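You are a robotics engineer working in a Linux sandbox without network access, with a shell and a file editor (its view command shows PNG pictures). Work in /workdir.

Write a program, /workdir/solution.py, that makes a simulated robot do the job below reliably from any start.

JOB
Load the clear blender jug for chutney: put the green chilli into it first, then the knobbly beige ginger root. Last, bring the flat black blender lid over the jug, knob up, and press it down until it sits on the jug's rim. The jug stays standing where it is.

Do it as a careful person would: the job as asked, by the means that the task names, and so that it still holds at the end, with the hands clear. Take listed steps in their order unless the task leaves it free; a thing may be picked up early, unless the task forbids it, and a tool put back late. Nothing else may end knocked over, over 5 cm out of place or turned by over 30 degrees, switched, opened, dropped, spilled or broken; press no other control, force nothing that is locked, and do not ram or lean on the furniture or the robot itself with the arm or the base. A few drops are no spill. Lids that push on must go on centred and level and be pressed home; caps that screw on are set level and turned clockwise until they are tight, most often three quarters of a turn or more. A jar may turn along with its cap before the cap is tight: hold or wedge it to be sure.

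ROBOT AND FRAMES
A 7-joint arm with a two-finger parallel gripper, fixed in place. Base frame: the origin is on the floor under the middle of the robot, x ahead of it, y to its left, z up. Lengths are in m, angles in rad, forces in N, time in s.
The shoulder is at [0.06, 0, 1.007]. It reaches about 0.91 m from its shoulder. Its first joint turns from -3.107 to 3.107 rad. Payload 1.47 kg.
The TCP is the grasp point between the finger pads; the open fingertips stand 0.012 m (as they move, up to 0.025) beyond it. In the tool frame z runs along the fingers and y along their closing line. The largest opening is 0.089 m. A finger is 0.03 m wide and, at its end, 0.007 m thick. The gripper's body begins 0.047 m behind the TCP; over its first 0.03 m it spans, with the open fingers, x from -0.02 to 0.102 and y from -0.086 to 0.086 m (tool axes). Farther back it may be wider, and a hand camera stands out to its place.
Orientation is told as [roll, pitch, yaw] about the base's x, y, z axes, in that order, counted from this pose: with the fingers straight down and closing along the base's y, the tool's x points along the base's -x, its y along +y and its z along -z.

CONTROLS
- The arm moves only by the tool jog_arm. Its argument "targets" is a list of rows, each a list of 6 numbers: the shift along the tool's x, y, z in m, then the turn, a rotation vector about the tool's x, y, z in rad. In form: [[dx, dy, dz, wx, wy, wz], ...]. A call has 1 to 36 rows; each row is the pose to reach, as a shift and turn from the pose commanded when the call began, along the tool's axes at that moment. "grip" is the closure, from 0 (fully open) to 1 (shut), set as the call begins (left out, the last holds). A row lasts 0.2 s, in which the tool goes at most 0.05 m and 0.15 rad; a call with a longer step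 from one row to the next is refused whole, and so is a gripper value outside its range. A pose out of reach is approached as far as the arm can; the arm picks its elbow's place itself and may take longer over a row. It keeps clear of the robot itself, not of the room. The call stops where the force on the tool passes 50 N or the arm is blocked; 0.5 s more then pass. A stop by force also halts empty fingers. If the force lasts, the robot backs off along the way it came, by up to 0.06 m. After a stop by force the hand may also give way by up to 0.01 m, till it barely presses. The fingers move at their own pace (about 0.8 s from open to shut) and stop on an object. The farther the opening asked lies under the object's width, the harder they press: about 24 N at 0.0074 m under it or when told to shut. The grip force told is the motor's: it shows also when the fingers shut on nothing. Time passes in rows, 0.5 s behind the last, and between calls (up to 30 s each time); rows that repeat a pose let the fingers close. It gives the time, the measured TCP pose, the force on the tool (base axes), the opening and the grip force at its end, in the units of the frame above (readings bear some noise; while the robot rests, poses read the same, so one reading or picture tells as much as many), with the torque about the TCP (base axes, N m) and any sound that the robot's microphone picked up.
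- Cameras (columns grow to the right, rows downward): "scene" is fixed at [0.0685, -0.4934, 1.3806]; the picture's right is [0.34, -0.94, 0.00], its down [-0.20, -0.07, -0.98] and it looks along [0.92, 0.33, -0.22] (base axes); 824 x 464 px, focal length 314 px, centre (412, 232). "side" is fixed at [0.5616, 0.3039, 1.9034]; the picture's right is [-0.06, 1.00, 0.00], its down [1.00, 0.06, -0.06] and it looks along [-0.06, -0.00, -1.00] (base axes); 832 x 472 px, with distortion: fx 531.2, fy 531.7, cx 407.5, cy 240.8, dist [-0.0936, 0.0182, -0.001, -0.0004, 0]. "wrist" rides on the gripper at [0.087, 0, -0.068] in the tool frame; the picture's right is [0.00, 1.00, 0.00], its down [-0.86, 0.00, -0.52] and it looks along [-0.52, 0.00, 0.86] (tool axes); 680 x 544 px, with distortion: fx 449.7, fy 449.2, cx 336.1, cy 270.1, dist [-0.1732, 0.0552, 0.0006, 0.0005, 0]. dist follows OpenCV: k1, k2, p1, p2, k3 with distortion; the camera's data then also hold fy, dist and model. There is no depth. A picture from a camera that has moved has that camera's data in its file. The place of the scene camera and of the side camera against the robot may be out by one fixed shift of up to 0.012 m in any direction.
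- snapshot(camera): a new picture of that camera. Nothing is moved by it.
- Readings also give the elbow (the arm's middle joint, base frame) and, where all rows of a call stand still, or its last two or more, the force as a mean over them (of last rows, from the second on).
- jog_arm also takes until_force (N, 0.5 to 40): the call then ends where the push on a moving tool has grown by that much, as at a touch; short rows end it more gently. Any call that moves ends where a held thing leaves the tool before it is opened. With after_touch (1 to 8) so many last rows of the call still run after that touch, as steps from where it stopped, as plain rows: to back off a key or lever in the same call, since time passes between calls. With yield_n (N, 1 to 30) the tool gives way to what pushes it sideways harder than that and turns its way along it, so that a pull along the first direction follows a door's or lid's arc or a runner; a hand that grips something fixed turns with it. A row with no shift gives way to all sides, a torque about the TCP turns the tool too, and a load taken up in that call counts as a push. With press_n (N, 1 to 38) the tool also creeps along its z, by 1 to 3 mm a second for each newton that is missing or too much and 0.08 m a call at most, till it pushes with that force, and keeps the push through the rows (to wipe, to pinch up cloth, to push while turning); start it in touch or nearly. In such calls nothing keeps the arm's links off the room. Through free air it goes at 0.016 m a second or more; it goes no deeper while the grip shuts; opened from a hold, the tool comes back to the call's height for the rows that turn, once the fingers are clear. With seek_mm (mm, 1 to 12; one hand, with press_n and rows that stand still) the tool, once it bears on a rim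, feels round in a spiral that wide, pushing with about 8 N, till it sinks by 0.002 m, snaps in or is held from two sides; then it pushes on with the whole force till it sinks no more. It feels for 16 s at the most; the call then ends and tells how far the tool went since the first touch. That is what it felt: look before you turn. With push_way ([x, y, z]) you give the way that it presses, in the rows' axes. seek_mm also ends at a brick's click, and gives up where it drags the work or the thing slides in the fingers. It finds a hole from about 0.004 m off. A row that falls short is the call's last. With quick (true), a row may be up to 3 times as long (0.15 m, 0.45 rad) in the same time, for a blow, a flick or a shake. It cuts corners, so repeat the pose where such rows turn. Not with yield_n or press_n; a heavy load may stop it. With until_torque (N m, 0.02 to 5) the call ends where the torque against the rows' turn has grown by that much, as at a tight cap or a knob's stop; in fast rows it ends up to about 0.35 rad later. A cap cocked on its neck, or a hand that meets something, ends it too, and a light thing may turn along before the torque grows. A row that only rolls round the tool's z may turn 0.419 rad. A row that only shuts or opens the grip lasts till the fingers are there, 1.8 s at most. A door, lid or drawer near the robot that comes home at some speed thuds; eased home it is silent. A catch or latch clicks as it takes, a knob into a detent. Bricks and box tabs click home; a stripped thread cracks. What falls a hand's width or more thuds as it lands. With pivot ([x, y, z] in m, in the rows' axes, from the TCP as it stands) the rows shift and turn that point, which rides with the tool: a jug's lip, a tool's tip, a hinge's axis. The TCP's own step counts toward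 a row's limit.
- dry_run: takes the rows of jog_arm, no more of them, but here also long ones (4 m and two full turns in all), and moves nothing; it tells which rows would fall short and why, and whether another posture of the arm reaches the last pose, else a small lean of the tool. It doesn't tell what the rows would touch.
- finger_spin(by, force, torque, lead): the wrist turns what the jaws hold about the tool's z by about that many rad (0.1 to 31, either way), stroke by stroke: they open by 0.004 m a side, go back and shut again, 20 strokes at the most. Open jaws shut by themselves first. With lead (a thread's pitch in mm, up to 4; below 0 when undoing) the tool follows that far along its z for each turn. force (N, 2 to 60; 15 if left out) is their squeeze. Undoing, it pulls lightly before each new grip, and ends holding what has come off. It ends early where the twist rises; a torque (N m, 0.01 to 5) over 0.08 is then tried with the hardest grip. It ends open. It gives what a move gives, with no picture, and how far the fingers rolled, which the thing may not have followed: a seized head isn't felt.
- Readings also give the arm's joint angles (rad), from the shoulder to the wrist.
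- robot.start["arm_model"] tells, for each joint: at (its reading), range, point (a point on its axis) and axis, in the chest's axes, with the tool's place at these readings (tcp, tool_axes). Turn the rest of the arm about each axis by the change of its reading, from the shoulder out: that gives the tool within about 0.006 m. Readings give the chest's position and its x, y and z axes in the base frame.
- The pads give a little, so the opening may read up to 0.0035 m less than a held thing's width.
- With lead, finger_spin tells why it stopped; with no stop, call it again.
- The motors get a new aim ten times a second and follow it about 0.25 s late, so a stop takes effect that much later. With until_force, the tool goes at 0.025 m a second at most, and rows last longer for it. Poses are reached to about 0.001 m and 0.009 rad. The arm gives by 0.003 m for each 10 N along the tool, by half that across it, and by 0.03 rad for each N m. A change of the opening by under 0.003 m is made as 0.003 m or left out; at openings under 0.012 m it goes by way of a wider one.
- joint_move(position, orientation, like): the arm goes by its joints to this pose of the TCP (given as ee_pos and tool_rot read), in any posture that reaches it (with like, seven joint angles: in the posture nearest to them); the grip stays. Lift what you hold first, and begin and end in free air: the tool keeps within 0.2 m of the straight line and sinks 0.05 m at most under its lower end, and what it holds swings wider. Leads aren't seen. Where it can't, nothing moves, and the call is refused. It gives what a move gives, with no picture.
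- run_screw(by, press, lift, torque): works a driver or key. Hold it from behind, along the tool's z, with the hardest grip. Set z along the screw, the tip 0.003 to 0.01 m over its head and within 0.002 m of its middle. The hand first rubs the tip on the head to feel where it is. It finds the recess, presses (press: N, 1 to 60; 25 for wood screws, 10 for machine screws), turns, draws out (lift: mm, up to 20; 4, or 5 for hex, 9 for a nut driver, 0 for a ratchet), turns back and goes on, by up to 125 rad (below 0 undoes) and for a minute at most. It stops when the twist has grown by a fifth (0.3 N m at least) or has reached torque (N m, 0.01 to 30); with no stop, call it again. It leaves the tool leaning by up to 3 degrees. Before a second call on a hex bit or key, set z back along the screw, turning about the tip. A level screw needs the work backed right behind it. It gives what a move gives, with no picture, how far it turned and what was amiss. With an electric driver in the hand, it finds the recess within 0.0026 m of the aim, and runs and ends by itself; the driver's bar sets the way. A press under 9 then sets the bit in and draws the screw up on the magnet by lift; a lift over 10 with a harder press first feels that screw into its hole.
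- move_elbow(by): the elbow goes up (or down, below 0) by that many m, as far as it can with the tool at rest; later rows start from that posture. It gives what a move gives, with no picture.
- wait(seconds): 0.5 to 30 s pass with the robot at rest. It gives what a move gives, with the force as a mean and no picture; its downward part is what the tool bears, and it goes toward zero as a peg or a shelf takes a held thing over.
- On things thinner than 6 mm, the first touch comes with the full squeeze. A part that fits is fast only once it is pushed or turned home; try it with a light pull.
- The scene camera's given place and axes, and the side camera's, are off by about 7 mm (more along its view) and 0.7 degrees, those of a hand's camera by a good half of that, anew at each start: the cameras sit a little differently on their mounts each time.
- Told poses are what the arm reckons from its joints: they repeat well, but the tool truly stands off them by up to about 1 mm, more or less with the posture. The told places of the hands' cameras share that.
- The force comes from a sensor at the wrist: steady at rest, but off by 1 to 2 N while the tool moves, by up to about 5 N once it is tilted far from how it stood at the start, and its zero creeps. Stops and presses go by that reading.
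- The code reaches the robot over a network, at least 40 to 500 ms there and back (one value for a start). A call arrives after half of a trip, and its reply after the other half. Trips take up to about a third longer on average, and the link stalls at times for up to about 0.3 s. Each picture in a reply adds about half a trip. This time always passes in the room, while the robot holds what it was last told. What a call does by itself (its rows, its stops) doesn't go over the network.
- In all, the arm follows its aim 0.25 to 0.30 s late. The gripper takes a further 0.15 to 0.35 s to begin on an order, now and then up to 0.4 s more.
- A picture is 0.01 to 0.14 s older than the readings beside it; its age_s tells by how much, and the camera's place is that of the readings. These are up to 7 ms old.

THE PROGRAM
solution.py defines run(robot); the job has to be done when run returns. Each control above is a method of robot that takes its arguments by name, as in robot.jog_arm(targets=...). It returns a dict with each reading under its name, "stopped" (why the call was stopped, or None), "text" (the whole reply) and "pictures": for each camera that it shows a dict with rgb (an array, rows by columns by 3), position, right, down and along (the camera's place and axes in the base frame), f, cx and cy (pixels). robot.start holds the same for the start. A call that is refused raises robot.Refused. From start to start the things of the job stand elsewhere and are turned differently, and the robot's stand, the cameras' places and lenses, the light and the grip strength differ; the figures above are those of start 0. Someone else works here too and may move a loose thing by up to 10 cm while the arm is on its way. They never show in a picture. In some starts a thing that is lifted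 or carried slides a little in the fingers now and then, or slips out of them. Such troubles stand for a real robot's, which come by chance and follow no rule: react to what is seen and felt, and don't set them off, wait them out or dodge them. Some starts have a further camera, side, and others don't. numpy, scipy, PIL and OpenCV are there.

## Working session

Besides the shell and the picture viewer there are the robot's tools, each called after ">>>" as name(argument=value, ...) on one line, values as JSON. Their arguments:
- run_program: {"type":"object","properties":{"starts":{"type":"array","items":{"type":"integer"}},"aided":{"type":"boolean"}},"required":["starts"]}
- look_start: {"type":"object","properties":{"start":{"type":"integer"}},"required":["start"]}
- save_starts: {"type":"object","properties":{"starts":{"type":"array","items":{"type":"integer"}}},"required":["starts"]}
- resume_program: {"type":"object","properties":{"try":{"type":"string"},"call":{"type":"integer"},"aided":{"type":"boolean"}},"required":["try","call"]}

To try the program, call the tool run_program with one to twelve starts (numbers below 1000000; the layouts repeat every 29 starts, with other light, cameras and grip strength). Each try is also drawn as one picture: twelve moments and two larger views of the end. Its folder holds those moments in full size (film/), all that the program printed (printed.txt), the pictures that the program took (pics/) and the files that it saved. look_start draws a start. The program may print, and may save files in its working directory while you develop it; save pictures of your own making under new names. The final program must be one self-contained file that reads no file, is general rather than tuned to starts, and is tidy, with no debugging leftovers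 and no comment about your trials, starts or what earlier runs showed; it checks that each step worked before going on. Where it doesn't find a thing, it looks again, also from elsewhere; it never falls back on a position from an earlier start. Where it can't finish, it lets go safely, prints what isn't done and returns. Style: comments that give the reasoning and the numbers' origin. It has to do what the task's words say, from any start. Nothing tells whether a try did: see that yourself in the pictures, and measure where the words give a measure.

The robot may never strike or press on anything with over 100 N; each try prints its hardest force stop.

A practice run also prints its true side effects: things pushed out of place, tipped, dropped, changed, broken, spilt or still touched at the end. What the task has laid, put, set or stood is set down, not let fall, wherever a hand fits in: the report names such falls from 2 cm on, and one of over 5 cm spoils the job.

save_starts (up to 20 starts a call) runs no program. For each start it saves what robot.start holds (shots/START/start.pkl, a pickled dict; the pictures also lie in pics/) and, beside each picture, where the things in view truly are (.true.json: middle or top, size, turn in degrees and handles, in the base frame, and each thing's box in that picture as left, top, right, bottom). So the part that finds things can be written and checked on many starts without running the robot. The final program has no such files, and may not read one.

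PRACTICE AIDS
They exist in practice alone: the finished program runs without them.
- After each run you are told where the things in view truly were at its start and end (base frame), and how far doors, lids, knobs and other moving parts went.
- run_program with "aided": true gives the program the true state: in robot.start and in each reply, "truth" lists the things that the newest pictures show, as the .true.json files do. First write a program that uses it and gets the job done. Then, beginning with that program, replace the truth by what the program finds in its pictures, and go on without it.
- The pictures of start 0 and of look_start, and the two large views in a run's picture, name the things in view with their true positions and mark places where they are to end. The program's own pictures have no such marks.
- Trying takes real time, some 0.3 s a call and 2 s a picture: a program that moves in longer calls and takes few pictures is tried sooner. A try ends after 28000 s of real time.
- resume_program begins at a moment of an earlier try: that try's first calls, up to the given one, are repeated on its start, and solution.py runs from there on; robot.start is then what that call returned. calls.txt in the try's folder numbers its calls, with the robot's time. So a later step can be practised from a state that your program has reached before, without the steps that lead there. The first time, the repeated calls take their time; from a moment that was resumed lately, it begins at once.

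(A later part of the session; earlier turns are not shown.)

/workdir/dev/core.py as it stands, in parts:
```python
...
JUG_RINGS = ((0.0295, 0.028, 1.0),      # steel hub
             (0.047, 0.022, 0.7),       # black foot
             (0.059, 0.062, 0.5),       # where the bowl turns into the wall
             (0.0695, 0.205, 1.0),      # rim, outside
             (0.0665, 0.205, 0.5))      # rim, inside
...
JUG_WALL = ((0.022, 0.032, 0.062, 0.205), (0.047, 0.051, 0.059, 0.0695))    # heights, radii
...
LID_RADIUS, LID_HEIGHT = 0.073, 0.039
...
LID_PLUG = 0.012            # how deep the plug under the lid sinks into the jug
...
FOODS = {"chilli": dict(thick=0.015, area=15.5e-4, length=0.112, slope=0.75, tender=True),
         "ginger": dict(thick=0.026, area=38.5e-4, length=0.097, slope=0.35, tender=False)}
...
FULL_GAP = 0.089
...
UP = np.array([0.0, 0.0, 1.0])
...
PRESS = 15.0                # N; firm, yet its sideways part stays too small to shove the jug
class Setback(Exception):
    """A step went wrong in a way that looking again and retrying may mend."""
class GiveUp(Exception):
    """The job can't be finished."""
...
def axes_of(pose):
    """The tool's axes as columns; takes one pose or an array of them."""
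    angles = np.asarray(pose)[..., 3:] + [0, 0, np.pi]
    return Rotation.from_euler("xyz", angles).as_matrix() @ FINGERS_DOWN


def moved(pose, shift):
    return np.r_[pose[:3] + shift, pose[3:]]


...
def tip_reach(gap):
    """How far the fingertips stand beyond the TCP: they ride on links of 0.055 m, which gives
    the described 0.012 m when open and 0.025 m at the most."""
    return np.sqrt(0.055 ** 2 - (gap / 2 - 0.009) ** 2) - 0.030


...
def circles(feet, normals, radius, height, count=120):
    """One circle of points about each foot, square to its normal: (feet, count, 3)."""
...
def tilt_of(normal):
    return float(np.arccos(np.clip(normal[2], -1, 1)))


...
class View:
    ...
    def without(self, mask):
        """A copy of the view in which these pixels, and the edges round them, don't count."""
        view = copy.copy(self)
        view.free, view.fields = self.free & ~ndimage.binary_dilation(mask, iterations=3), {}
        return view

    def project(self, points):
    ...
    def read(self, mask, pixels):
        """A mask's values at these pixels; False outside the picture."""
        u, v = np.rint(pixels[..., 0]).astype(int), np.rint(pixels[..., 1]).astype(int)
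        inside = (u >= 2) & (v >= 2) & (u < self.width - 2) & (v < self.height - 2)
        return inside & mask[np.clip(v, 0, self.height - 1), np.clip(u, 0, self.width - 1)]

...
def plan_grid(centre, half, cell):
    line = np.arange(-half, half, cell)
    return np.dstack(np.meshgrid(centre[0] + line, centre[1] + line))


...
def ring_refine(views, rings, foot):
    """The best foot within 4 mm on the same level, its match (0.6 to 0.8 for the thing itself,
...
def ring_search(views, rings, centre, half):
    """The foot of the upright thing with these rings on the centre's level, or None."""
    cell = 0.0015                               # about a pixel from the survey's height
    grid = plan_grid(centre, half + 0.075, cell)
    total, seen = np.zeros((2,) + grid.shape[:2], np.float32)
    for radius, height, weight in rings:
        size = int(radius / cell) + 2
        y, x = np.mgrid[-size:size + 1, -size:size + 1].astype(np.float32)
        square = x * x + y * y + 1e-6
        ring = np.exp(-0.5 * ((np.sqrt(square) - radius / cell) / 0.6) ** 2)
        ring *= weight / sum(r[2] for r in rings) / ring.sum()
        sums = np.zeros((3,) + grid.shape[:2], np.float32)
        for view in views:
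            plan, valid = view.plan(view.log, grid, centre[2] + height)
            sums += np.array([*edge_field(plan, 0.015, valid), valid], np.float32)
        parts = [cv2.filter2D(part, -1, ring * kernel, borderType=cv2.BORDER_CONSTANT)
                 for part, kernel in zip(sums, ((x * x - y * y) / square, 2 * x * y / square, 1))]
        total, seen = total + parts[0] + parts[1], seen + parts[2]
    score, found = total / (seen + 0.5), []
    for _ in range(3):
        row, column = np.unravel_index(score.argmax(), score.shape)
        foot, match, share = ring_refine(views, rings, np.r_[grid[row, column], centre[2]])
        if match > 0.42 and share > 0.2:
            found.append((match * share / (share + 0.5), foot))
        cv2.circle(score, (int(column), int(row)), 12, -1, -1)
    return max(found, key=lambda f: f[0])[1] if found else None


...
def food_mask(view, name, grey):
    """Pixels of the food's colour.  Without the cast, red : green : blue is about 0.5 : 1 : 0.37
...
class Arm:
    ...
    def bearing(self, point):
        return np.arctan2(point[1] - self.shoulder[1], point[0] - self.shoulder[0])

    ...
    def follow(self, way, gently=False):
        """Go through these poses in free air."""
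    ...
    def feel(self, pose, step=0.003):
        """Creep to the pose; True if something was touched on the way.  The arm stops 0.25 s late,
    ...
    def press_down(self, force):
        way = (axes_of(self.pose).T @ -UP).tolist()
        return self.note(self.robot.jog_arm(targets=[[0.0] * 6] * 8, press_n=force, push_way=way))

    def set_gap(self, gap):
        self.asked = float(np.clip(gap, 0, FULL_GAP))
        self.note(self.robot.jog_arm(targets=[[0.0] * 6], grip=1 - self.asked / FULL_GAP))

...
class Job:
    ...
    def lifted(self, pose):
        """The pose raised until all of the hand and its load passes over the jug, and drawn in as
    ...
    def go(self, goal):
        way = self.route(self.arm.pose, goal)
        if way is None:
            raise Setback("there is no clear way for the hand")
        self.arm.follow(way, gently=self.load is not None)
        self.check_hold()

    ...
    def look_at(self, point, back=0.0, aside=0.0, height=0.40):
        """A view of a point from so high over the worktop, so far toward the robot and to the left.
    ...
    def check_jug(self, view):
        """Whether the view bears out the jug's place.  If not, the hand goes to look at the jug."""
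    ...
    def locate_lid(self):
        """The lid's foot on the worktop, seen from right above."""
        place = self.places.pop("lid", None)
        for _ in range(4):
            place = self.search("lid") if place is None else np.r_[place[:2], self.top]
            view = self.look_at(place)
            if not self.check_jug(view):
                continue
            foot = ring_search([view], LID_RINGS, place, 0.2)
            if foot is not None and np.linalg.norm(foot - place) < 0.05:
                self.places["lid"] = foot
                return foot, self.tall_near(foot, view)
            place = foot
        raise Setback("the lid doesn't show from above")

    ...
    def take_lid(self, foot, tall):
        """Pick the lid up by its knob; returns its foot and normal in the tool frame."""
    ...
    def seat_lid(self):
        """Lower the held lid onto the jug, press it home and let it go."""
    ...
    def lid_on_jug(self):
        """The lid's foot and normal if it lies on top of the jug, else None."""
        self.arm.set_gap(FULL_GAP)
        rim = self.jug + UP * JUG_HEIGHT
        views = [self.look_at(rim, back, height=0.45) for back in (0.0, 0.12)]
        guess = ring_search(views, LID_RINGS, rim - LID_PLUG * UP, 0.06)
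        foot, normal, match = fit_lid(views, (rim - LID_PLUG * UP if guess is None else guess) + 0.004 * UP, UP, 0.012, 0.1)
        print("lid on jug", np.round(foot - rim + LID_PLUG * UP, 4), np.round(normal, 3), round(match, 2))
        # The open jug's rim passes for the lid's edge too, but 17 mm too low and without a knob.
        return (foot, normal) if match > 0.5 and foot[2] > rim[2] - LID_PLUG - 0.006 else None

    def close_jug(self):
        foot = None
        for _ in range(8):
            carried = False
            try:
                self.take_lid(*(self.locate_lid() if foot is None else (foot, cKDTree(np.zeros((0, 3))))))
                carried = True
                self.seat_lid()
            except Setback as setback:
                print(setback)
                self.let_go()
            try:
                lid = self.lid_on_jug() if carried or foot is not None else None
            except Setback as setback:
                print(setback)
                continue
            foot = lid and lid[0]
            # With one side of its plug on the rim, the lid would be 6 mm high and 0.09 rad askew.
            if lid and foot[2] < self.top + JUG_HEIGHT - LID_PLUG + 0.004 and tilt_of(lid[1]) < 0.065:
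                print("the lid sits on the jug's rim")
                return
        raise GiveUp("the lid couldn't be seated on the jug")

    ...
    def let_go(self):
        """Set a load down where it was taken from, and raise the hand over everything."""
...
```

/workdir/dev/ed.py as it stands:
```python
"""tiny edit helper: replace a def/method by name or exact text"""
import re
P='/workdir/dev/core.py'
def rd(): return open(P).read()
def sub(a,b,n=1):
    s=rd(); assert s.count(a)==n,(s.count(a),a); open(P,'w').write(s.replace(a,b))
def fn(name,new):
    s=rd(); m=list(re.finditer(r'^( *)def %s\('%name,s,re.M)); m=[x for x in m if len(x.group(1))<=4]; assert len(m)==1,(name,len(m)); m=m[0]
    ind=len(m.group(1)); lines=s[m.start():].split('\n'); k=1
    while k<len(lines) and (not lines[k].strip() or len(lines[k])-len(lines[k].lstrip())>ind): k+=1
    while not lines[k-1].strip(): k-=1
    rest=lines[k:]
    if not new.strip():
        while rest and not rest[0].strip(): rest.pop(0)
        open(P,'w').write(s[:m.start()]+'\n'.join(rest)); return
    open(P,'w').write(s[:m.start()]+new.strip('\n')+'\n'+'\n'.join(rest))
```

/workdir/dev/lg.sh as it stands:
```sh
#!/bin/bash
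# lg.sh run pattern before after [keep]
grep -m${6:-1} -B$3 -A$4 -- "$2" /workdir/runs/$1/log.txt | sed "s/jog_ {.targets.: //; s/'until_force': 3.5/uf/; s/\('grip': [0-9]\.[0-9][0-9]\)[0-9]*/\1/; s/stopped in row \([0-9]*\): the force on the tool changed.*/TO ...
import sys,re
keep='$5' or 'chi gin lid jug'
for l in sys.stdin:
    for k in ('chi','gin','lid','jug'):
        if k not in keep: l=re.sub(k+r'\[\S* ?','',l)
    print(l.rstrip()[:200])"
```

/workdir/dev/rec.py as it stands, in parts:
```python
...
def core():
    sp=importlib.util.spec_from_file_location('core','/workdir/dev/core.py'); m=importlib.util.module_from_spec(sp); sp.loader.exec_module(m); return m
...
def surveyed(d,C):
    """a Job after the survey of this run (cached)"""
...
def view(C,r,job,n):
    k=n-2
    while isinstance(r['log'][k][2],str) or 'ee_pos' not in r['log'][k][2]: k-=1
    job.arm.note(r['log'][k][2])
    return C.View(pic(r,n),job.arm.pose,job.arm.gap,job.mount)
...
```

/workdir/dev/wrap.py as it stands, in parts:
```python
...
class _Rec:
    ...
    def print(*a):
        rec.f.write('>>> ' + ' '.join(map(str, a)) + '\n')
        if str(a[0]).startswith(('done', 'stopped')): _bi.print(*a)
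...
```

View /workdir/v/a.png

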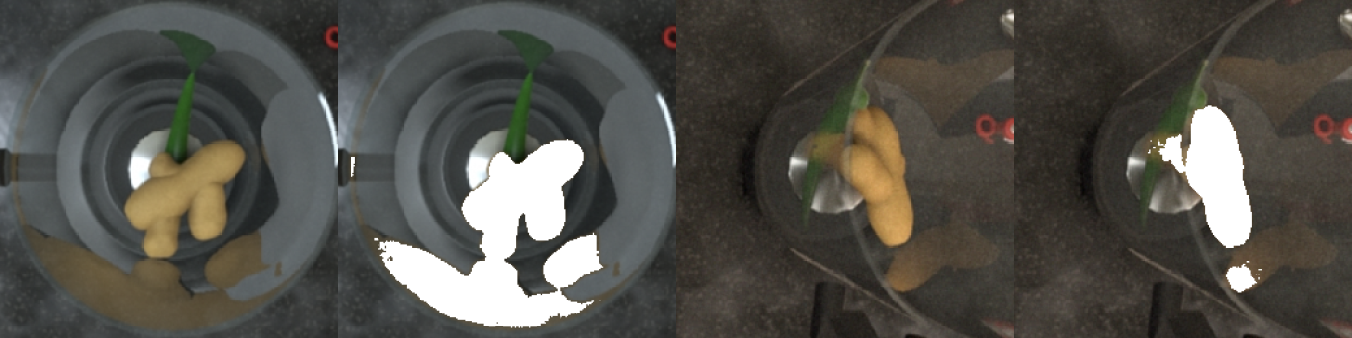

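```bash
cd /workdir/dev && python3 - <<'E'
from ed import *
fn('in_jug','''
    def in_jug(self, name):
        """Whether the food lies in the jug."""
        self.arm.set_gap(FULL_GAP)
        views = [self.look_at(self.jug, height=0.44)]
        if not self.check_jug(views[0]):
            views = [self.look_at(self.jug, height=0.44)]
        foot, match, _ = ring_refine(views, JUG_RINGS, self.jug)
        self.jug = foot if match > 0.4 else self.jug
        grid = plan_grid(self.jug, 0.15, 0.002)
        out = np.linalg.norm(grid - self.jug[:2], axis=-1)

        def share(height, where):
            """How much of the food's area all views show on this level."""
            points = np.dstack([grid, np.full(out.shape, self.top + height)])
            shown = [view.read(food_mask(view, name, self.grey), view.project(points)) for view in views]
            return (np.all(shown, axis=0) & where).sum() * 0.002 ** 2 / FOODS[name]["area"]

        # Down the axis, on the level of the jug's floor, neither reflections in the wall nor food
        # lying outside against the foot show within 0.04 m of the middle.
        if share(0.055, out < 0.04) > 0.15:
            return True
        # It may stand against the wall: then three views meet on it inside, and not on the worktop.
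        views += [self.look_at(self.jug, 0.08, aside, 0.44) for aside in (-0.08, 0.08)]
        inside = max(share(height, out < np.interp(height, *JUG_WALL)) for height in np.arange(0.04, 0.18, 0.01))
        return inside > max(share(FOODS[name]["thick"] / 2, out > JUG_WALL[1][0]), 0.08)
''')
E
cat > t5.py <<'E'
from rec import *
import os
C=core()
for run in sorted(os.listdir('../runs')):
    if run[:3] not in('016','017'): continue
    r,job=surveyed(run,C); res=[]
    for n,(name,k,rep) in enumerate(r['log'][:110],1):
        if name!='snapshot' or n<18: continue
        v=view(C,r,job,n)
        if np.linalg.norm((v.at-job.jug)[:2])<0.01 and abs(v.at[2]-job.top-0.44)<0.004:
            grid=C.plan_grid(job.jug,0.15,0.002); out=np.linalg.norm(grid-job.jug[:2],axis=-1)
            pts=np.dstack([grid,np.full(out.shape,job.top+0.055)])
            res.append([round((v.read(C.food_mask(v,f,job.grey),v.project(pts))&(out<0.04)).sum()*4e-6/C.FOODS[f]['area'],2) for f in C.FOODS])
    print(run,np.array(res).tolist())
E
python3 t5.py; grep '>>>' ../runs/017_start20/log.txt | tail -9
```

```text
016_start0 [[0.61, 0.0], [0.35, 0.66]]
016_start13 [[0.59, 0.0], [0.22, 0.8]]
016_start15 [[0.0, 0.0], [0.61, 0.0], [0.04, 0.79]]
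016_start28 [[0.64, 0.0], [0.08, 0.61]]
016_start3 [[0.51, 0.0], [0.2, 0.73]]
016_start7 [[0.63, 0.0], [0.63, 0.0]]
017_start11 [[0.6, 0.0], [0.42, 0.71]]
017_start17 [[0.57, 0.0], [0.51, 0.62]]
017_start20 [[0.59, 0.0], [0.59, 0.0], [0.58, 0.0], [0.06, 0.88]]
017_start22 [[0.0, 0.0]]
017_start27 []
017_start3 [[0.58, 0.0], [0.25, 0.69]]
>>> looking for the lid
>>> the jug may have been moved
>>> the jug may have been moved
>>> lid touch True -0.002209752271776555
>>> held lid [ 0.6803 -0.0298  0.8029] [-0.     0.004  1.   ] 0.79 [-0.0035 -0.0001  0.0466]
>>> a move was stopped: stopped in row 6: the held thing left the tool; the commanded pose is now the measured one
>>> lid on jug [-0.0012 -0.0012  0.001 ] [-0.001 -0.047  0.999] 0.74
>>> the lid sits on the jug's rim
>>> done: the chilli and the ginger are in the jug and its lid is on
```

```bash
cd /workdir && dev/lg.sh 017_start20 "looking for the lid" 12 70 "lid jug" | cut -c1-170 | grep -v "snap *$"
```

```text
110 7} 224.0 [0.6765,-0.0288,0.9024] [0.0,0.106,3.095] F[0.4,-0.3,-0.1] gap 0.068 q[0.1,0.5,-0.2,1.6,0.1,0.9,-0.1]
111 snap   jug[0.555,0.308,0.903]/-45.0/0 lid[0.676,-0.028,0.819]/46.0/0
112 2} 226.0 [0.6765,-0.0285,0.8681] [-0.001,0.098,3.094] F[0.4,-0.5,-0.4] gap 0.068 q[0.1,0.5,-0.2,1.6,0.1,0.9,-0.1]
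113 17,uf} 230.7 [0.6771,-0.0288,0.8453] [0.0,0.098,3.094] F[-0.2,-0.2,0.7] gap 0.068 q[0.1,0.6,-0.2,1.7,0.1,0.8,-0.1] TOUCH r17
>>> lid touch True -0.002709752271776278
114 2} 232.0 [0.6766,-0.0287,0.8499] [-0.002,0.1,3.094] F[0.2,-0.2,0.1] gap 0.068 q[0.1,0.6,-0.2,1.7,0.1,0.8,-0.1]
115 1,'grip': 1.0} 234.3 [0.6766,-0.0287,0.8497] [0.0,0.1,3.094] F[0.2,-0.2,0.2] gap 0.0507 q[0.1,0.6,-0.2,1.7,0.1,0.8,-0.1]
116 snap   jug[0.555,0.308,0.903]/-45.0/0 lid[0.676,-0.029,0.819]/46.0/0
>>> held lid [ 0.677  -0.0296  0.8019] [0.004 0.005 1.   ] 0.76 [-0.0043  0.0009  0.0476]
117 4} 237.1 [0.6765,-0.0287,0.8999] [0.0,0.1,3.094] F[-0.1,-0.2,0.6] gap 0.0381 q[0.1,0.5,-0.2,1.6,0.1,1.0,-0.1] stopped in row 4: the held thing left the tool; the comm
>>> a move was stopped: stopped in row 4: the held thing left the tool; the commanded pose is now the measured one
118 wait {'seconds': 1.0} 239.0 [0.6764,-0.0286,0.8997] [0.0,0.1,3.094] F[-0.1,-0.1,0.5] gap 0.0 q[0.1,0.5,-0.2,1.6,0.1,1.0,-0.1]
>>> looking for the lid
119 6} 241.2 [0.6764,-0.0285,1.0716] [0.0,0.1,3.094] F[0.3,-0.3,0.0] gap 0.0 q[0.1,0.4,-0.2,1.2,0.1,1.4,-0.1]
120 join  243.3 [0.53,-0.0948,1.2267] [0.0,0.621,2.946] F[0.6,-0.3,-0.1] gap 0.0 q[-0.2,-0.4,-0.0,1.9,-0.0,1.0,-0.0]
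121 snap   jug[0.555,0.308,0.903]/-45.0/0 lid[0.678,-0.029,0.819]/41.0/0
122 join  245.8 [0.5302,0.0957,1.2274] [0.002,0.618,-2.936] F[-0.1,-0.4,0.2] gap 0.0 q[0.2,-0.4,0.0,1.9,0.0,1.0,-0.0]
123 snap   jug[0.555,0.308,0.903]/-45.0/0 lid[0.678,-0.029,0.819]/41.0/0
124 join  248.0 [0.4559,0.2714,1.2269] [0.005,0.616,-2.538] F[0.2,-0.5,0.1] gap 0.0 q[0.6,-0.4,-0.0,1.9,-0.0,1.0,0.0]
125 snap   jug[0.555,0.308,0.903]/-45.0/0 lid[0.678,-0.029,0.819]/41.0/0
126 join  250.2 [0.3185,0.4043,1.2265] [0.0,0.618,-2.143] F[-0.1,-0.3,0.3] gap 0.0 q[1.0,-0.4,0.0,1.9,0.0,1.0,-0.0]
127 snap   jug[0.555,0.308,0.903]/-45.0/0 lid[0.678,-0.029,0.819]/41.0/0
128 join  252.5 [0.1407,0.4728,1.2273] [0.0,0.616,-1.74] F[-0.1,-0.1,0.3] gap 0.0 q[1.4,-0.4,0.0,1.9,0.0,1.0,-0.0]
129 snap   jug[0.555,0.308,0.903]/-45.0/0 lid[0.678,-0.029,0.819]/41.0/0
130 join  255.5 [-0.0487,0.468,1.2267] [0.003,0.618,-1.344] F[0.0,0.4,0.2] gap 0.0 q[1.7,-0.4,0.0,1.9,0.0,1.0,-0.0]
131 snap   jug[0.555,0.308,0.903]/-45.0/0 lid[0.678,-0.029,0.819]/41.0/0
132 23} 264.2 [0.6337,-0.0254,1.0977] [0.0,0.483,3.094] F[0.5,-0.4,0.4] gap 0.0 q[1.2,-0.1,-1.2,1.9,-0.1,0.8,0.1]
133 join  266.7 [0.6324,-0.0276,1.0997] [-0.004,0.484,3.095] F[0.5,-0.5,0.2] gap 0.0 q[-0.0,-0.0,-0.0,1.9,0.0,0.8,-0.0]
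134 snap   jug[0.555,0.308,0.903]/-45.0/0 lid[0.678,-0.029,0.819]/41.0/0
>>> the jug may have been moved
135 2} 268.9 [0.6326,-0.0273,1.0998] [-0.004,0.484,3.095] F[0.3,-0.4,0.3] gap 0.0 q[-0.0,-0.0,-0.0,1.9,0.0,0.8,-0.0]
136 10} 272.7 [0.5081,0.2807,1.1589] [0.007,0.483,-2.58] F[0.0,-0.3,0.4] gap 0.0 q[0.3,-0.2,0.3,1.9,0.1,1.0,-0.0]
137 snap   jug[0.555,0.308,0.903]/-45.0/0 lid[0.678,-0.029,0.819]/41.0/0
138 5} 276.1 [0.3871,0.3249,1.1534] [-0.005,0.695,-2.581] F[0.5,-0.4,0.2] gap 0.0 q[0.4,-0.6,0.4,2.3,0.1,0.7,0.1]
139 snap   jug[0.555,0.308,0.903]/-45.0/0 lid[0.678,-0.029,0.819]/41.0/0
140 7} 279.0 [0.4933,0.1549,1.1525] [-0.002,0.702,-2.583] F[0.3,-0.5,0.2] gap 0.0 q[0.4,-0.5,-0.1,2.3,0.2,0.7,-0.4]
141 snap   jug[0.555,0.308,0.903]/-45.0/0 lid[0.678,-0.029,0.819]/41.0/0
142 8} 282.6 [0.6339,-0.0274,1.1003] [0.002,0.482,3.094] F[0.4,0.0,0.0] gap 0.0 q[0.1,-0.0,-0.1,1.9,-0.0,0.8,0.0]
143 snap   jug[0.555,0.308,0.903]/-45.0/0 lid[0.678,-0.029,0.819]/41.0/0
>>> the jug may have been moved
144 2} 284.7 [0.6336,-0.027,1.1004] [0.002,0.482,3.096] F[0.4,0.0,-0.2] gap 0.0 q[0.1,-0.0,-0.1,1.9,-0.0,0.8,0.0]
145 10} 287.9 [0.5066,0.2815,1.1596] [0.005,0.487,-2.576] F[0.0,-0.7,0.5] gap 0.0 q[0.4,-0.2,0.2,1.9,0.0,1.0,-0.0]
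146 snap   jug[0.555,0.308,0.903]/-45.0/0 lid[0.678,-0.029,0.819]/41.0/0
147 5} 290.4 [0.3884,0.324,1.1528] [-0.007,0.697,-2.59] F[0.2,-0.6,0.2] gap 0.0 q[0.4,-0.6,0.3,2.3,0.1,0.7,0.2]
148 snap   jug[0.555,0.308,0.903]/-45.0/0 lid[0.678,-0.029,0.819]/41.0/0
149 6} 293.1 [0.4946,0.1551,1.1535] [0.003,0.698,-2.578] F[0.2,-0.1,-0.1] gap 0.0 q[0.4,-0.5,-0.1,2.3,0.1,0.7,-0.3]
150 snap   jug[0.555,0.308,0.903]/-45.0/0 lid[0.678,-0.029,0.819]/41.0/0
151 8} 296.8 [0.6333,-0.0283,1.1003] [-0.002,0.485,3.095] F[0.6,-0.4,0.0] gap 0.0 q[0.2,-0.0,-0.2,1.9,-0.0,0.8,0.0]
152 snap   jug[0.555,0.308,0.903]/-45.0/0 lid[0.678,-0.029,0.819]/41.0/0
153 dry_ {'targets': 4} every row is in reach
154 1,'grip': 0.23} 300.6 [0.633,-0.0278,1.1002] [-0.002,0.485,3.096] F[0.8,-0.2,0.0] gap 0.0675 q[0.2,-0.0,-0.2,1.9,-0.0,0.8,0.0]
155 7} 303.0 [0.6776,-0.0307,0.9025] [0.005,0.096,3.091] F[0.7,-0.3,0.2] gap 0.0675 q[0.1,0.5,-0.2,1.6,0.1,1.0,-0.1]
156 snap   jug[0.555,0.308,0.903]/-45.0/0 lid[0.678,-0.029,0.819]/41.0/0
157 2} 305.1 [0.6784,-0.0298,0.8673] [0.0,0.103,3.091] F[0.8,-0.3,0.1] gap 0.0675 q[0.1,0.5,-0.2,1.6,0.1,0.9,-0.1]
158 17,uf} 309.6 [0.6788,-0.0297,0.8458] [0.0,0.103,3.091] F[0.2,0.0,1.0] gap 0.0675 q[0.1,0.6,-0.2,1.7,0.1,0.8,-0.1] TOUCH r17
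>>> lid touch True -0.002209752271776555
159 2} 311.1 [0.679,-0.0298,0.8497] [0.0,0.105,3.091] F[0.4,-0.4,0.5] gap 0.0675 q[0.1,0.6,-0.2,1.7,0.1,0.8,-0.1]
160 1,'grip': 1.0} 313.2 [0.6789,-0.0298,0.8496] [0.0,0.105,3.091] F[0.4,-0.4,0.7] gap 0.0504 q[0.1,0.6,-0.2,1.7,0.1,0.8,-0.1]
161 snap   jug[0.555,0.308,0.903]/-45.0/0 lid[0.678,-0.03,0.819]/41.0/0
>>> held lid [ 0.6803 -0.0298  0.8029] [-0.     0.004  1.   ] 0.79 [-0.0035 -0.0001  0.0466]
162 4} 316.0 [0.6788,-0.0298,0.8999] [0.0,0.103,3.091] F[0.5,0.1,-0.7] gap 0.0504 q[0.1,0.5,-0.2,1.6,0.1,0.9,-0.1]
163 24} 321.8 [0.4446,0.2608,1.0881] [-0.002,0.107,-2.54] F[-0.1,-0.2,-0.7] gap 0.0504 q[0.4,-0.1,0.1,1.9,0.0,1.3,-0.0]
164 snap   jug[0.555,0.308,0.903]/-45.0/0 lid[0.445,0.261,1.053]/79.0/0
165 6} 324.6 [0.537,0.3245,1.0647] [-0.004,0.098,-2.541] F[0.0,-0.2,-0.1] gap 0.0003 q[0.5,0.3,0.2,1.5,-0.0,1.3,0.0] stopped in row 6: the held thing left the tool; the c
>>> a move was stopped: stopped in row 6: the held thing left the tool; the commanded pose is now the measured one
166 wait {'seconds': 1.0} 326.6 [0.5371,0.3245,1.0646] [-0.004,0.098,-2.541] F[0.1,-0.1,-0.1] gap 0.0 q[0.5,0.3,0.2,1.5,-0.0,1.3,0.0]
167 1,'grip': 0.0} 328.5 [0.5371,0.3245,1.0646] [-0.004,0.098,-2.541] F[0.1,-0.1,-0.1] gap 0.0888 q[0.5,0.3,0.2,1.5,-0.0,1.3,0.0]
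168 5} 330.5 [0.5001,0.2996,1.15] [0.002,0.484,-2.548] F[0.4,-0.5,0.4] gap 0.0888 q[0.4,-0.2,0.2,1.9,0.0,0.9,-0.0]
169 snap   jug[0.555,0.308,0.903]/-45.0/0 lid[0.535,0.323,1.012]/79.0/0
170 5} 333.0 [0.4408,0.2595,1.1401] [0.002,0.941,-2.537] F[0.5,-0.1,1.0] gap 0.0888 q[0.5,-0.6,0.1,2.6,0.2,0.3,-0.1]
171 snap   jug[0.555,0.308,0.903]/-45.0/0 lid[0.535,0.323,1.012]/79.0/0
>>> lid on jug [-0.0012 -0.0012  0.001 ] [-0.001 -0.047  0.999] 0.74
>>> the lid sits on the jug's rim
>>> done: the chilli and the ginger are in the jug and its lid is on
```

```bash
cd /workdir/dev && dev=1; grep -B3 "is in the jug" ../runs/017_start27/log.txt | cut -c1-140; cat > t5.py <<'E'
from rec import *
C=core(); r,job=surveyed('017_start27',C); print(job.jug, job.top)
C=core(); r,job=surveyed('017_start20',C)
ims=[]
for n in (134,152):
    v=view(C,r,job,n); v=v.without(np.any([C.food_mask(v, name, job.grey) for name in C.FOODS], axis=0))
    print(n, C.ring_refine([v],C.JUG_RINGS,job.jug), job.jug)
    f=C.ring_search([v],C.JUG_RINGS,job.jug,0.15); print(f, f is not None and C.ring_refine([v],C.JUG_RINGS,f))
    im=np.ascontiguousarray((255*(v.rgb/255.)**0.7).astype(np.uint8)); im[~v.free]=im[~v.free]//2+[100,0,0]
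    for ft,col in ((job.jug,(0,255,0)),(f,(255,0,0))):
        if ft is None: continue
        for rad,h,w in C.JUG_RINGS:
            for p in v.project(C.circles(ft[None],C.UP[None],rad,h))[0][::2]: cv2.circle(im,(int(p[0]),int(p[1])),1,col,-1)
    ims.append(im)
grid([ims[0],ims[-1]],'a.png',2,1)
E
python3 t5.py
```

```text
38 jog_ {'targets': 4} 80.0 [0.5012,0.3016,1.1408] [-0.003,0.482,-2.539] F[-0.4,0.0,0.3] gap 0.0884 q[1.1,-0.2,-0.4,1.9,-0.1,0.9,0.1]   
39 join  81.5 [0.5009,0.3014,1.141] [0.002,0.489,-2.538] F[-0.5,0.2,0.2] gap 0.0884 q[0.6,-0.2,0.0,1.9,0.0,0.9,-0.0]   
40 snap   chi[0.54,0.335,0.851]/-123.0/151 jug[0.555,0.308,0.903]/-45.0/0 gin[0.409,0.395,0.814]/16.0/0 lid[0.672,0.062,0.819]/34.0/0
>>> the chilli is in the jug
--
58 jog_ {'targets': 1,'grip': 0.0} 111.5 [0.5456,0.3261,1.0588] [-0.004,-0.201,-2.538] F[0.6,0.2,-0.1] gap 0.0884 q[0.5,0.7,0.2,0.7,-0.1,1.9
59 jog_ {'targets': 7} 113.8 [0.5006,0.3007,1.141] [0.0,0.484,-2.546] F[-0.5,0.0,-0.1] gap 0.0884 q[0.4,-0.2,0.2,1.9,0.0,0.9,-0.0]   
60 snap   chi[0.525,0.346,0.856]/-125.0/129 jug[0.555,0.308,0.903]/-45.0/0 gin[0.542,0.318,0.848]/15.0/21 lid[0.672,0.062,0.819]/34.0/0
>>> the ginger is in the jug
[0.53821261 0.32691033 0.80143101] 0.8014310119990574
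134 (array([0.53653967, 0.32717128, 0.80063547]), np.float64(0.35482057223194524), np.float64(0.058333333333333334)) [0.53768279 0.32503561 0.80063547]
[0.5445569  0.30537212 0.80063547] (array([0.54433924, 0.30546221, 0.80063547]), np.float64(0.465536006774605), np.float64(0.1997747747747748))
152 (array([0.53651809, 0.32764251, 0.80063547]), np.float64(0.35706992140303384), np.float64(0.05518018018018018)) [0.53768279 0.32503561 0.80063547]
None False
```

View /workdir/v/a.png

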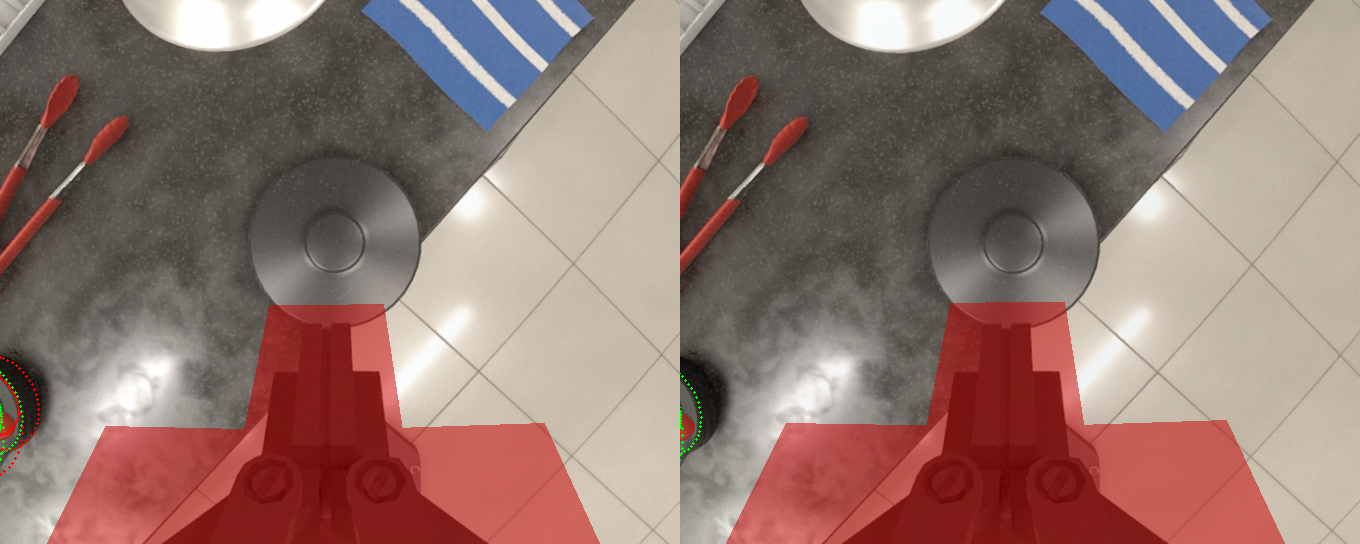

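```bash
cd /workdir/dev && python3 - <<'E'
from ed import *
sub("if match > 0.42 and share > 0.2:","if match > 0.42 and share > 0.35:")
sub('''        place = self.places.pop("lid", None)
        for _ in range(4):''','''        self.arm.set_gap(FULL_GAP)
        place = self.places.pop("lid", None)
        for _ in range(4):''')
fn('close_jug','''
    def press_knob(self, foot):
        """Press a lid that lies on the jug home, with shut fingertips on the middle of its knob."""
        arm = self.arm
        pose = np.r_[foot + UP * LID_HEIGHT, 0, 0.1, arm.bearing(foot)]
        pose = moved(pose, -axes_of(pose) @ [0, 0, tip_reach(0)])
        arm.set_gap(0)
        self.go(moved(pose, 0.02 * UP))
        touched = arm.feel(moved(pose, -0.012 * UP), step=0.002)
        if touched:
            arm.press_down(PRESS)
        arm.follow([self.lifted(moved(pose, 0.04 * UP))])
        if not touched:
            raise Setback("the fingers didn't meet the lid's knob")

    def close_jug(self):
        foot, seated = None, False              # of the lid, if it lies on top of the jug
        for _ in range(8):
            near_jug, pressed = foot is not None, False
            try:
                if seated:
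                    self.press_knob(foot)
                else:
                    self.take_lid(*((foot, cKDTree(np.zeros((0, 3)))) if near_jug else self.locate_lid()))
                    near_jug = True
                    self.seat_lid()
                pressed = True
            except Setback as setback:
                print(setback)
                self.let_go()
            try:
                foot, seated = self.lid_on_jug() if near_jug else (None, False)
            except Setback as setback:
                print(setback)
                continue
            if seated and pressed:
                print("the lid sits on the jug's rim")
                return
        raise GiveUp("the lid couldn't be seated on the jug")
''')
sub('''        """The lid's foot and normal if it lies on top of the jug, else None."""''','''        """The lid's foot if it lies on top of the jug, else None; and whether it is seated."""''')
sub('''        return (foot, normal) if match > 0.5 and foot[2] > rim[2] - LID_PLUG - 0.006 else None
''','''        rise = foot[2] - (rim[2] - LID_PLUG)
        if match < 0.5 or rise < -0.006:
            return None, False
        # With one side of its plug on the rim, the lid would be 6 mm high and 0.09 rad askew.
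        return foot, rise < 0.004 and tilt_of(normal) < 0.065
''')
E
cd ..; cat dev/core.py dev/wrap.py > solution.py
```

```text
(no output)
```

>>> run_program(starts=[12,24,10,19,23,18], aided=true)

```text
start 12: the program ran to its end; ended at 216 s after 132 calls; force stops 0; side effects: none; picture: runs/018_start12/film.png
truly, at the start (base frame, m): chilli middle [0.319, 0.393, 0.81], turned 127.0 degrees; blender jug middle [0.555, 0.379, 0.903], turned -45.0 degrees; ginger root middle [0.259, 0.675, 0.814], turned -93.0 degrees; blender lid middle [0.644, 0.106, 0.819], turned 171.0 degrees
truly, at the end (base frame, m): chilli middle [0.556, 0.39, 0.853], turned 47.0 degrees; blender jug middle [0.555, 0.379, 0.903], turned -45.0 degrees; ginger root middle [0.519, 0.383, 0.853], turned 98.0 degrees; blender lid middle [0.536, 0.396, 1.012], turned -158.0 degrees; right burner knob middle [0.574, 0.611, 0.881], turned to 0.0 degrees (shut 0.0, open 170.0); tongs middle [0.735, 0.347, 0.815], turned -42.0 degrees; oil spoon middle [0.718, 0.435, 0.807], turned 127.0 degrees
truly, parts that move: right burner knob turns from 0 (shut) to 170 (open) degrees: 0 at the start, 0 to 0 on the way, 0 at the end; middle burner knob turns from 0 (shut) to 170 (open) degrees: 0 at the start, 0 to 0 on the way, 0 at the end; left pot cupboard door turns from 0 (shut) to 108 (open) degrees: 0 at the start, 0 to 0 on the way, 0 at the end; left burner knob turns from 0 (shut) to 170 (open) degrees: 0 at the start, 0 to 0 on the way, 0 at the end; top right drawers drawer slides from 0 (shut) to 475 (open) mm: 0 at the start, 0 to 0 on the way, 0 at the end; right pot cupboard door turns from 0 (shut) to 108 (open) degrees: 0 at the start,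 0 to 0 on the way, 0 at the end
done: the chilli and the ginger are in the jug and its lid is on

start 24: the program ran to its end; ended at 293 s after 153 calls; force stops 0; side effects: none; picture: runs/018_start24/film.png
truly, at the start (base frame, m): chilli middle [0.31, 0.376, 0.809], turned 92.0 degrees; blender jug middle [0.516, 0.323, 0.903], turned -5.0 degrees; ginger root middle [0.371, 0.609, 0.814], turned 68.0 degrees; blender lid middle [0.65, 0.131, 0.819], turned -139.0 degrees
truly, at the end (base frame, m): chilli middle [0.497, 0.333, 0.852], turned 45.0 degrees; blender jug middle [0.516, 0.323, 0.903], turned -5.0 degrees; ginger root middle [0.487, 0.309, 0.852], turned -10.0 degrees; blender lid middle [0.491, 0.324, 1.012], turned -115.0 degrees
truly, parts that move: right burner knob turns from 0 (shut) to 170 (open) degrees: 0 at the start, 0 to 0 on the way, 0 at the end; left pot cupboard door turns from 0 (shut) to 108 (open) degrees: 0 at the start, 0 to 0 on the way, 0 at the end; left burner knob turns from 0 (shut) to 170 (open) degrees: 0 at the start, 0 to 0 on the way, 0 at the end; top right drawers drawer slides from 0 (shut) to 475 (open) mm: 0 at the start, 0 to 0 on the way, 0 at the end; right pot cupboard door turns from 0 (shut) to 108 (open) degrees: 0 at the start, 0 to 0 on the way, 0 at the end
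stopped, because the jug is nowhere to be seen; not done: press the lid onto the jug

start 10: the program ran to its end; ended at 246 s after 133 calls; force stops 0; side effects: none; picture: runs/018_start10/film.png
truly, at the start (base frame, m): chilli middle [0.459, 0.146, 0.809], turned -14.0 degrees; blender jug middle [0.555, 0.308, 0.903], turned -45.0 degrees; ginger root middle [0.344, 0.354, 0.814], turned 2.0 degrees; blender lid middle [0.666, 0.068, 0.819], turned -163.0 degrees
truly, at the end (base frame, m): chilli middle [0.538, 0.338, 0.853], turned 50.0 degrees; blender jug middle [0.555, 0.308, 0.903], turned -45.0 degrees; ginger root middle [0.542, 0.312, 0.85], turned 22.0 degrees; blender lid middle [0.538, 0.326, 1.012], turned -135.0 degrees; right burner knob middle [0.574, 0.54, 0.881], turned to 0.0 degrees (shut 0.0, open 170.0); tongs middle [0.735, 0.276, 0.815], turned -42.0 degrees; oil spoon middle [0.718, 0.364, 0.807], turned 127.0 degrees
truly, parts that move: right burner knob turns from 0 (shut) to 170 (open) degrees: 0 at the start, 0 to 0 on the way, 0 at the end; middle burner knob turns from 0 (shut) to 170 (open) degrees: 0 at the start, 0 to 0 on the way, 0 at the end; right pot cupboard door turns from 0 (shut) to 108 (open) degrees: 0 at the start, 0 to 0 on the way, 0 at the end; left pot cupboard door turns from 0 (shut) to 108 (open) degrees: 0 at the start, 0 to 0 on the way, 0 at the end; top right drawers drawer slides from 0 (shut) to 475 (open) mm: 0 at the start, 0 to 0 on the way, 0 at the end; second right drawers drawer slides from 0 (shut) to 475 (open) mm: 0 at the start, 0 to 0 on the way, 0 at the end
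done: the chilli and the ginger are in the jug and its lid is on

start 19: the program ran to its end; ended at 224 s after 146 calls; force stops 0; side effects: none; picture: runs/018_start19/film.png
truly, at the start (base frame, m): chilli middle [0.497, 0.242, 0.81], turned -125.0 degrees; blender jug middle [0.371, 0.378, 0.903], turned -13.0 degrees; ginger root middle [0.18, 0.449, 0.814], turned -106.0 degrees; blender lid middle [0.704, 0.006, 0.819], turned 64.0 degrees
truly, at the end (base frame, m): chilli middle [0.357, 0.375, 0.851], turned -172.0 degrees; blender jug middle [0.371, 0.378, 0.903], turned -13.0 degrees; ginger root middle [0.343, 0.394, 0.851], turned -167.0 degrees; blender lid middle [0.347, 0.385, 1.012], turned 126.0 degrees
truly, parts that move: right burner knob turns from 0 (shut) to 170 (open) degrees: 0 at the start, 0 to 0 on the way, 0 at the end; middle burner knob turns from 0 (shut) to 170 (open) degrees: 0 at the start, 0 to 0 on the way, 0 at the end; left pot cupboard door turns from 0 (shut) to 108 (open) degrees: 0 at the start, 0 to 0 on the way, 0 at the end; top right drawers drawer slides from 0 (shut) to 475 (open) mm: 0 at the start, 0 to 0 on the way, 0 at the end; second right drawers drawer slides from 0 (shut) to 475 (open) mm: 0 at the start, 0 to 0 on the way, 0 at the end; kitchen scale tare button slides from 0 (shut) to 2 (open) mm: -0 at the start, -0 to -0 on the way, -0 at the end
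stopped, because the jug is nowhere to be seen; not done: press the lid onto the jug

start 23: the program ran to its end; ended at 336 s after 162 calls; force stops 0; side effects: none; picture: runs/018_start23/film.png
truly, at the start (base frame, m): chilli middle [0.53, 0.272, 0.81], turned -25.0 degrees; blender jug middle [0.388, 0.43, 0.903], turned -100.0 degrees; ginger root middle [0.165, 0.523, 0.814], turned -31.0 degrees; blender lid middle [0.687, 0.07, 0.819], turned -36.0 degrees
truly, at the end (base frame, m): chilli middle [0.414, 0.434, 0.859], turned 28.0 degrees; blender jug middle [0.388, 0.43, 0.903], turned -100.0 degrees; ginger root middle [0.387, 0.458, 0.845], turned -127.0 degrees; blender lid middle [0.393, 0.455, 1.012], turned 9.0 degrees; right burner knob middle [0.61, 0.575, 0.881], turned to 0.0 degrees (shut 0.0, open 170.0)
truly, parts that move: right burner knob turns from 0 (shut) to 170 (open) degrees: 0 at the start, 0 to 0 on the way, 0 at the end; middle burner knob turns from 0 (shut) to 170 (open) degrees: 0 at the start, 0 to 0 on the way, 0 at the end; right pot cupboard door turns from 0 (shut) to 108 (open) degrees: 0 at the start, 0 to 0 on the way, 0 at the end; left pot cupboard door turns from 0 (shut) to 108 (open) degrees: 0 at the start, 0 to 0 on the way, 0 at the end; left burner knob turns from 0 (shut) to 170 (open) degrees: 0 at the start, 0 to 0 on the way, 0 at the end; top right drawers drawer slides from 0 (shut) to 475 (open) mm: 0 at the start, 0 to 0 on the way, 0 at the end; second right drawers drawer slides from 0 (shut) to 475 (open) mm: 0 at the start, 0 to 0 on the way, 0 at the end
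done: the chilli and the ginger are in the jug and its lid is on

start 18: the program ran to its end; ended at 209 s after 118 calls; force stops 0; side effects: none; picture: runs/018_start18/film.png
truly, at the start (base frame, m): chilli middle [0.404, 0.336, 0.81], turned -14.0 degrees; blender jug middle [0.626, 0.308, 0.903], turned -45.0 degrees; ginger root middle [0.465, 0.436, 0.814], turned -119.0 degrees; blender lid middle [0.73, 0.119, 0.819], turned -51.0 degrees
truly, at the end (base frame, m): chilli middle [0.627, 0.319, 0.853], turned 47.0 degrees; blender jug middle [0.626, 0.308, 0.903], turned -45.0 degrees; ginger root middle [0.603, 0.34, 0.85], turned -158.0 degrees; blender lid middle [0.609, 0.326, 1.012], turned -33.0 degrees; right burner knob middle [0.645, 0.54, 0.881], turned to 0.0 degrees (shut 0.0, open 170.0); tongs middle [0.806, 0.276, 0.815], turned -42.0 degrees; oil spoon middle [0.788, 0.364, 0.807], turned 127.0 degrees
truly, parts that move: right burner knob turns from 0 (shut) to 170 (open) degrees: 0 at the start, 0 to 0 on the way, 0 at the end; middle burner knob turns from 0 (shut) to 170 (open) degrees: 0 at the start, 0 to 0 on the way, 0 at the end; left pot cupboard door turns from 0 (shut) to 108 (open) degrees: 0 at the start, 0 to 0 on the way, 0 at the end; top right drawers drawer slides from 0 (shut) to 475 (open) mm: 0 at the start, 0 to 0 on the way, 0 at the end; right pot cupboard door turns from 0 (shut) to 108 (open) degrees: 0 at the start, 0 to 0 on the way, 0 at the end; second right drawers drawer slides from 0 (shut) to 475 (open) mm: 0 at the start, 0 to 0 on the way, 0 at the end
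done: the chilli and the ginger are in the jug and its lid is on
```

```bash
cd /workdir && cat > dev/ms.sh <<'E'
#!/bin/bash
# ms.sh runprefix : unusual messages per run
for d in /workdir/runs/$1_start*; do echo "== $(basename $d)"; grep '>>>' $d/log.txt | cut -c5-${2:-100} | grep -v -E "^(grasp|lid touch|held lid|lid stop|pressed|done|the lid sits|the (chilli|ginger) is in)" | sed 's/a move was stopped: stopped in //; s/; the commanded.*//' | head -${3:-14}; done
E
chmod +x dev/ms.sh; dev/ms.sh 018
```

```text
== 018_start10
the fingers didn't come down beside the lid's knob
the fingers didn't come down beside the lid's knob
the fingers didn't come down beside the lid's knob
the fingers didn't come down beside the lid's knob
lid on jug [0.0014 0.0022 0.0003] [ 0.005 -0.008  1.   ] 0.76
== 018_start12
row 4: the held thing left the tool
looking for the lid
the fingers didn't come down beside the lid's knob
lid on jug [-0.0008  0.0009  0.0008] [ 0.012 -0.005  1.   ] 0.74
== 018_start18
row 4: the held thing left the tool
looking for the lid
lid on jug [0.0026 0.0013 0.0004] [ 0.013 -0.012  1.   ] 0.75
== 018_start19
the load slipped out of the fingers
there is no clear way for the hand
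the jug may have been moved
looking for the jug
stopped, because the jug is nowhere to be seen; not done: press the lid onto the jug
== 018_start23
row 9: the held thing left the tool
row 4: the held thing left the tool
the ginger isn't where it was
row 3: the held thing left the tool
row 3: the held thing left the tool
lid on jug [0.0014 0.0014 0.0008] [ 0.01 -0.03  1.  ] 0.79
== 018_start24
the fingers didn't come down beside the lid's knob
the fingers didn't come down beside the lid's knob
there is no clear way for the hand
the jug may have been moved
looking for the jug
stopped, because the jug is nowhere to be seen; not done: press the lid onto the jug
```

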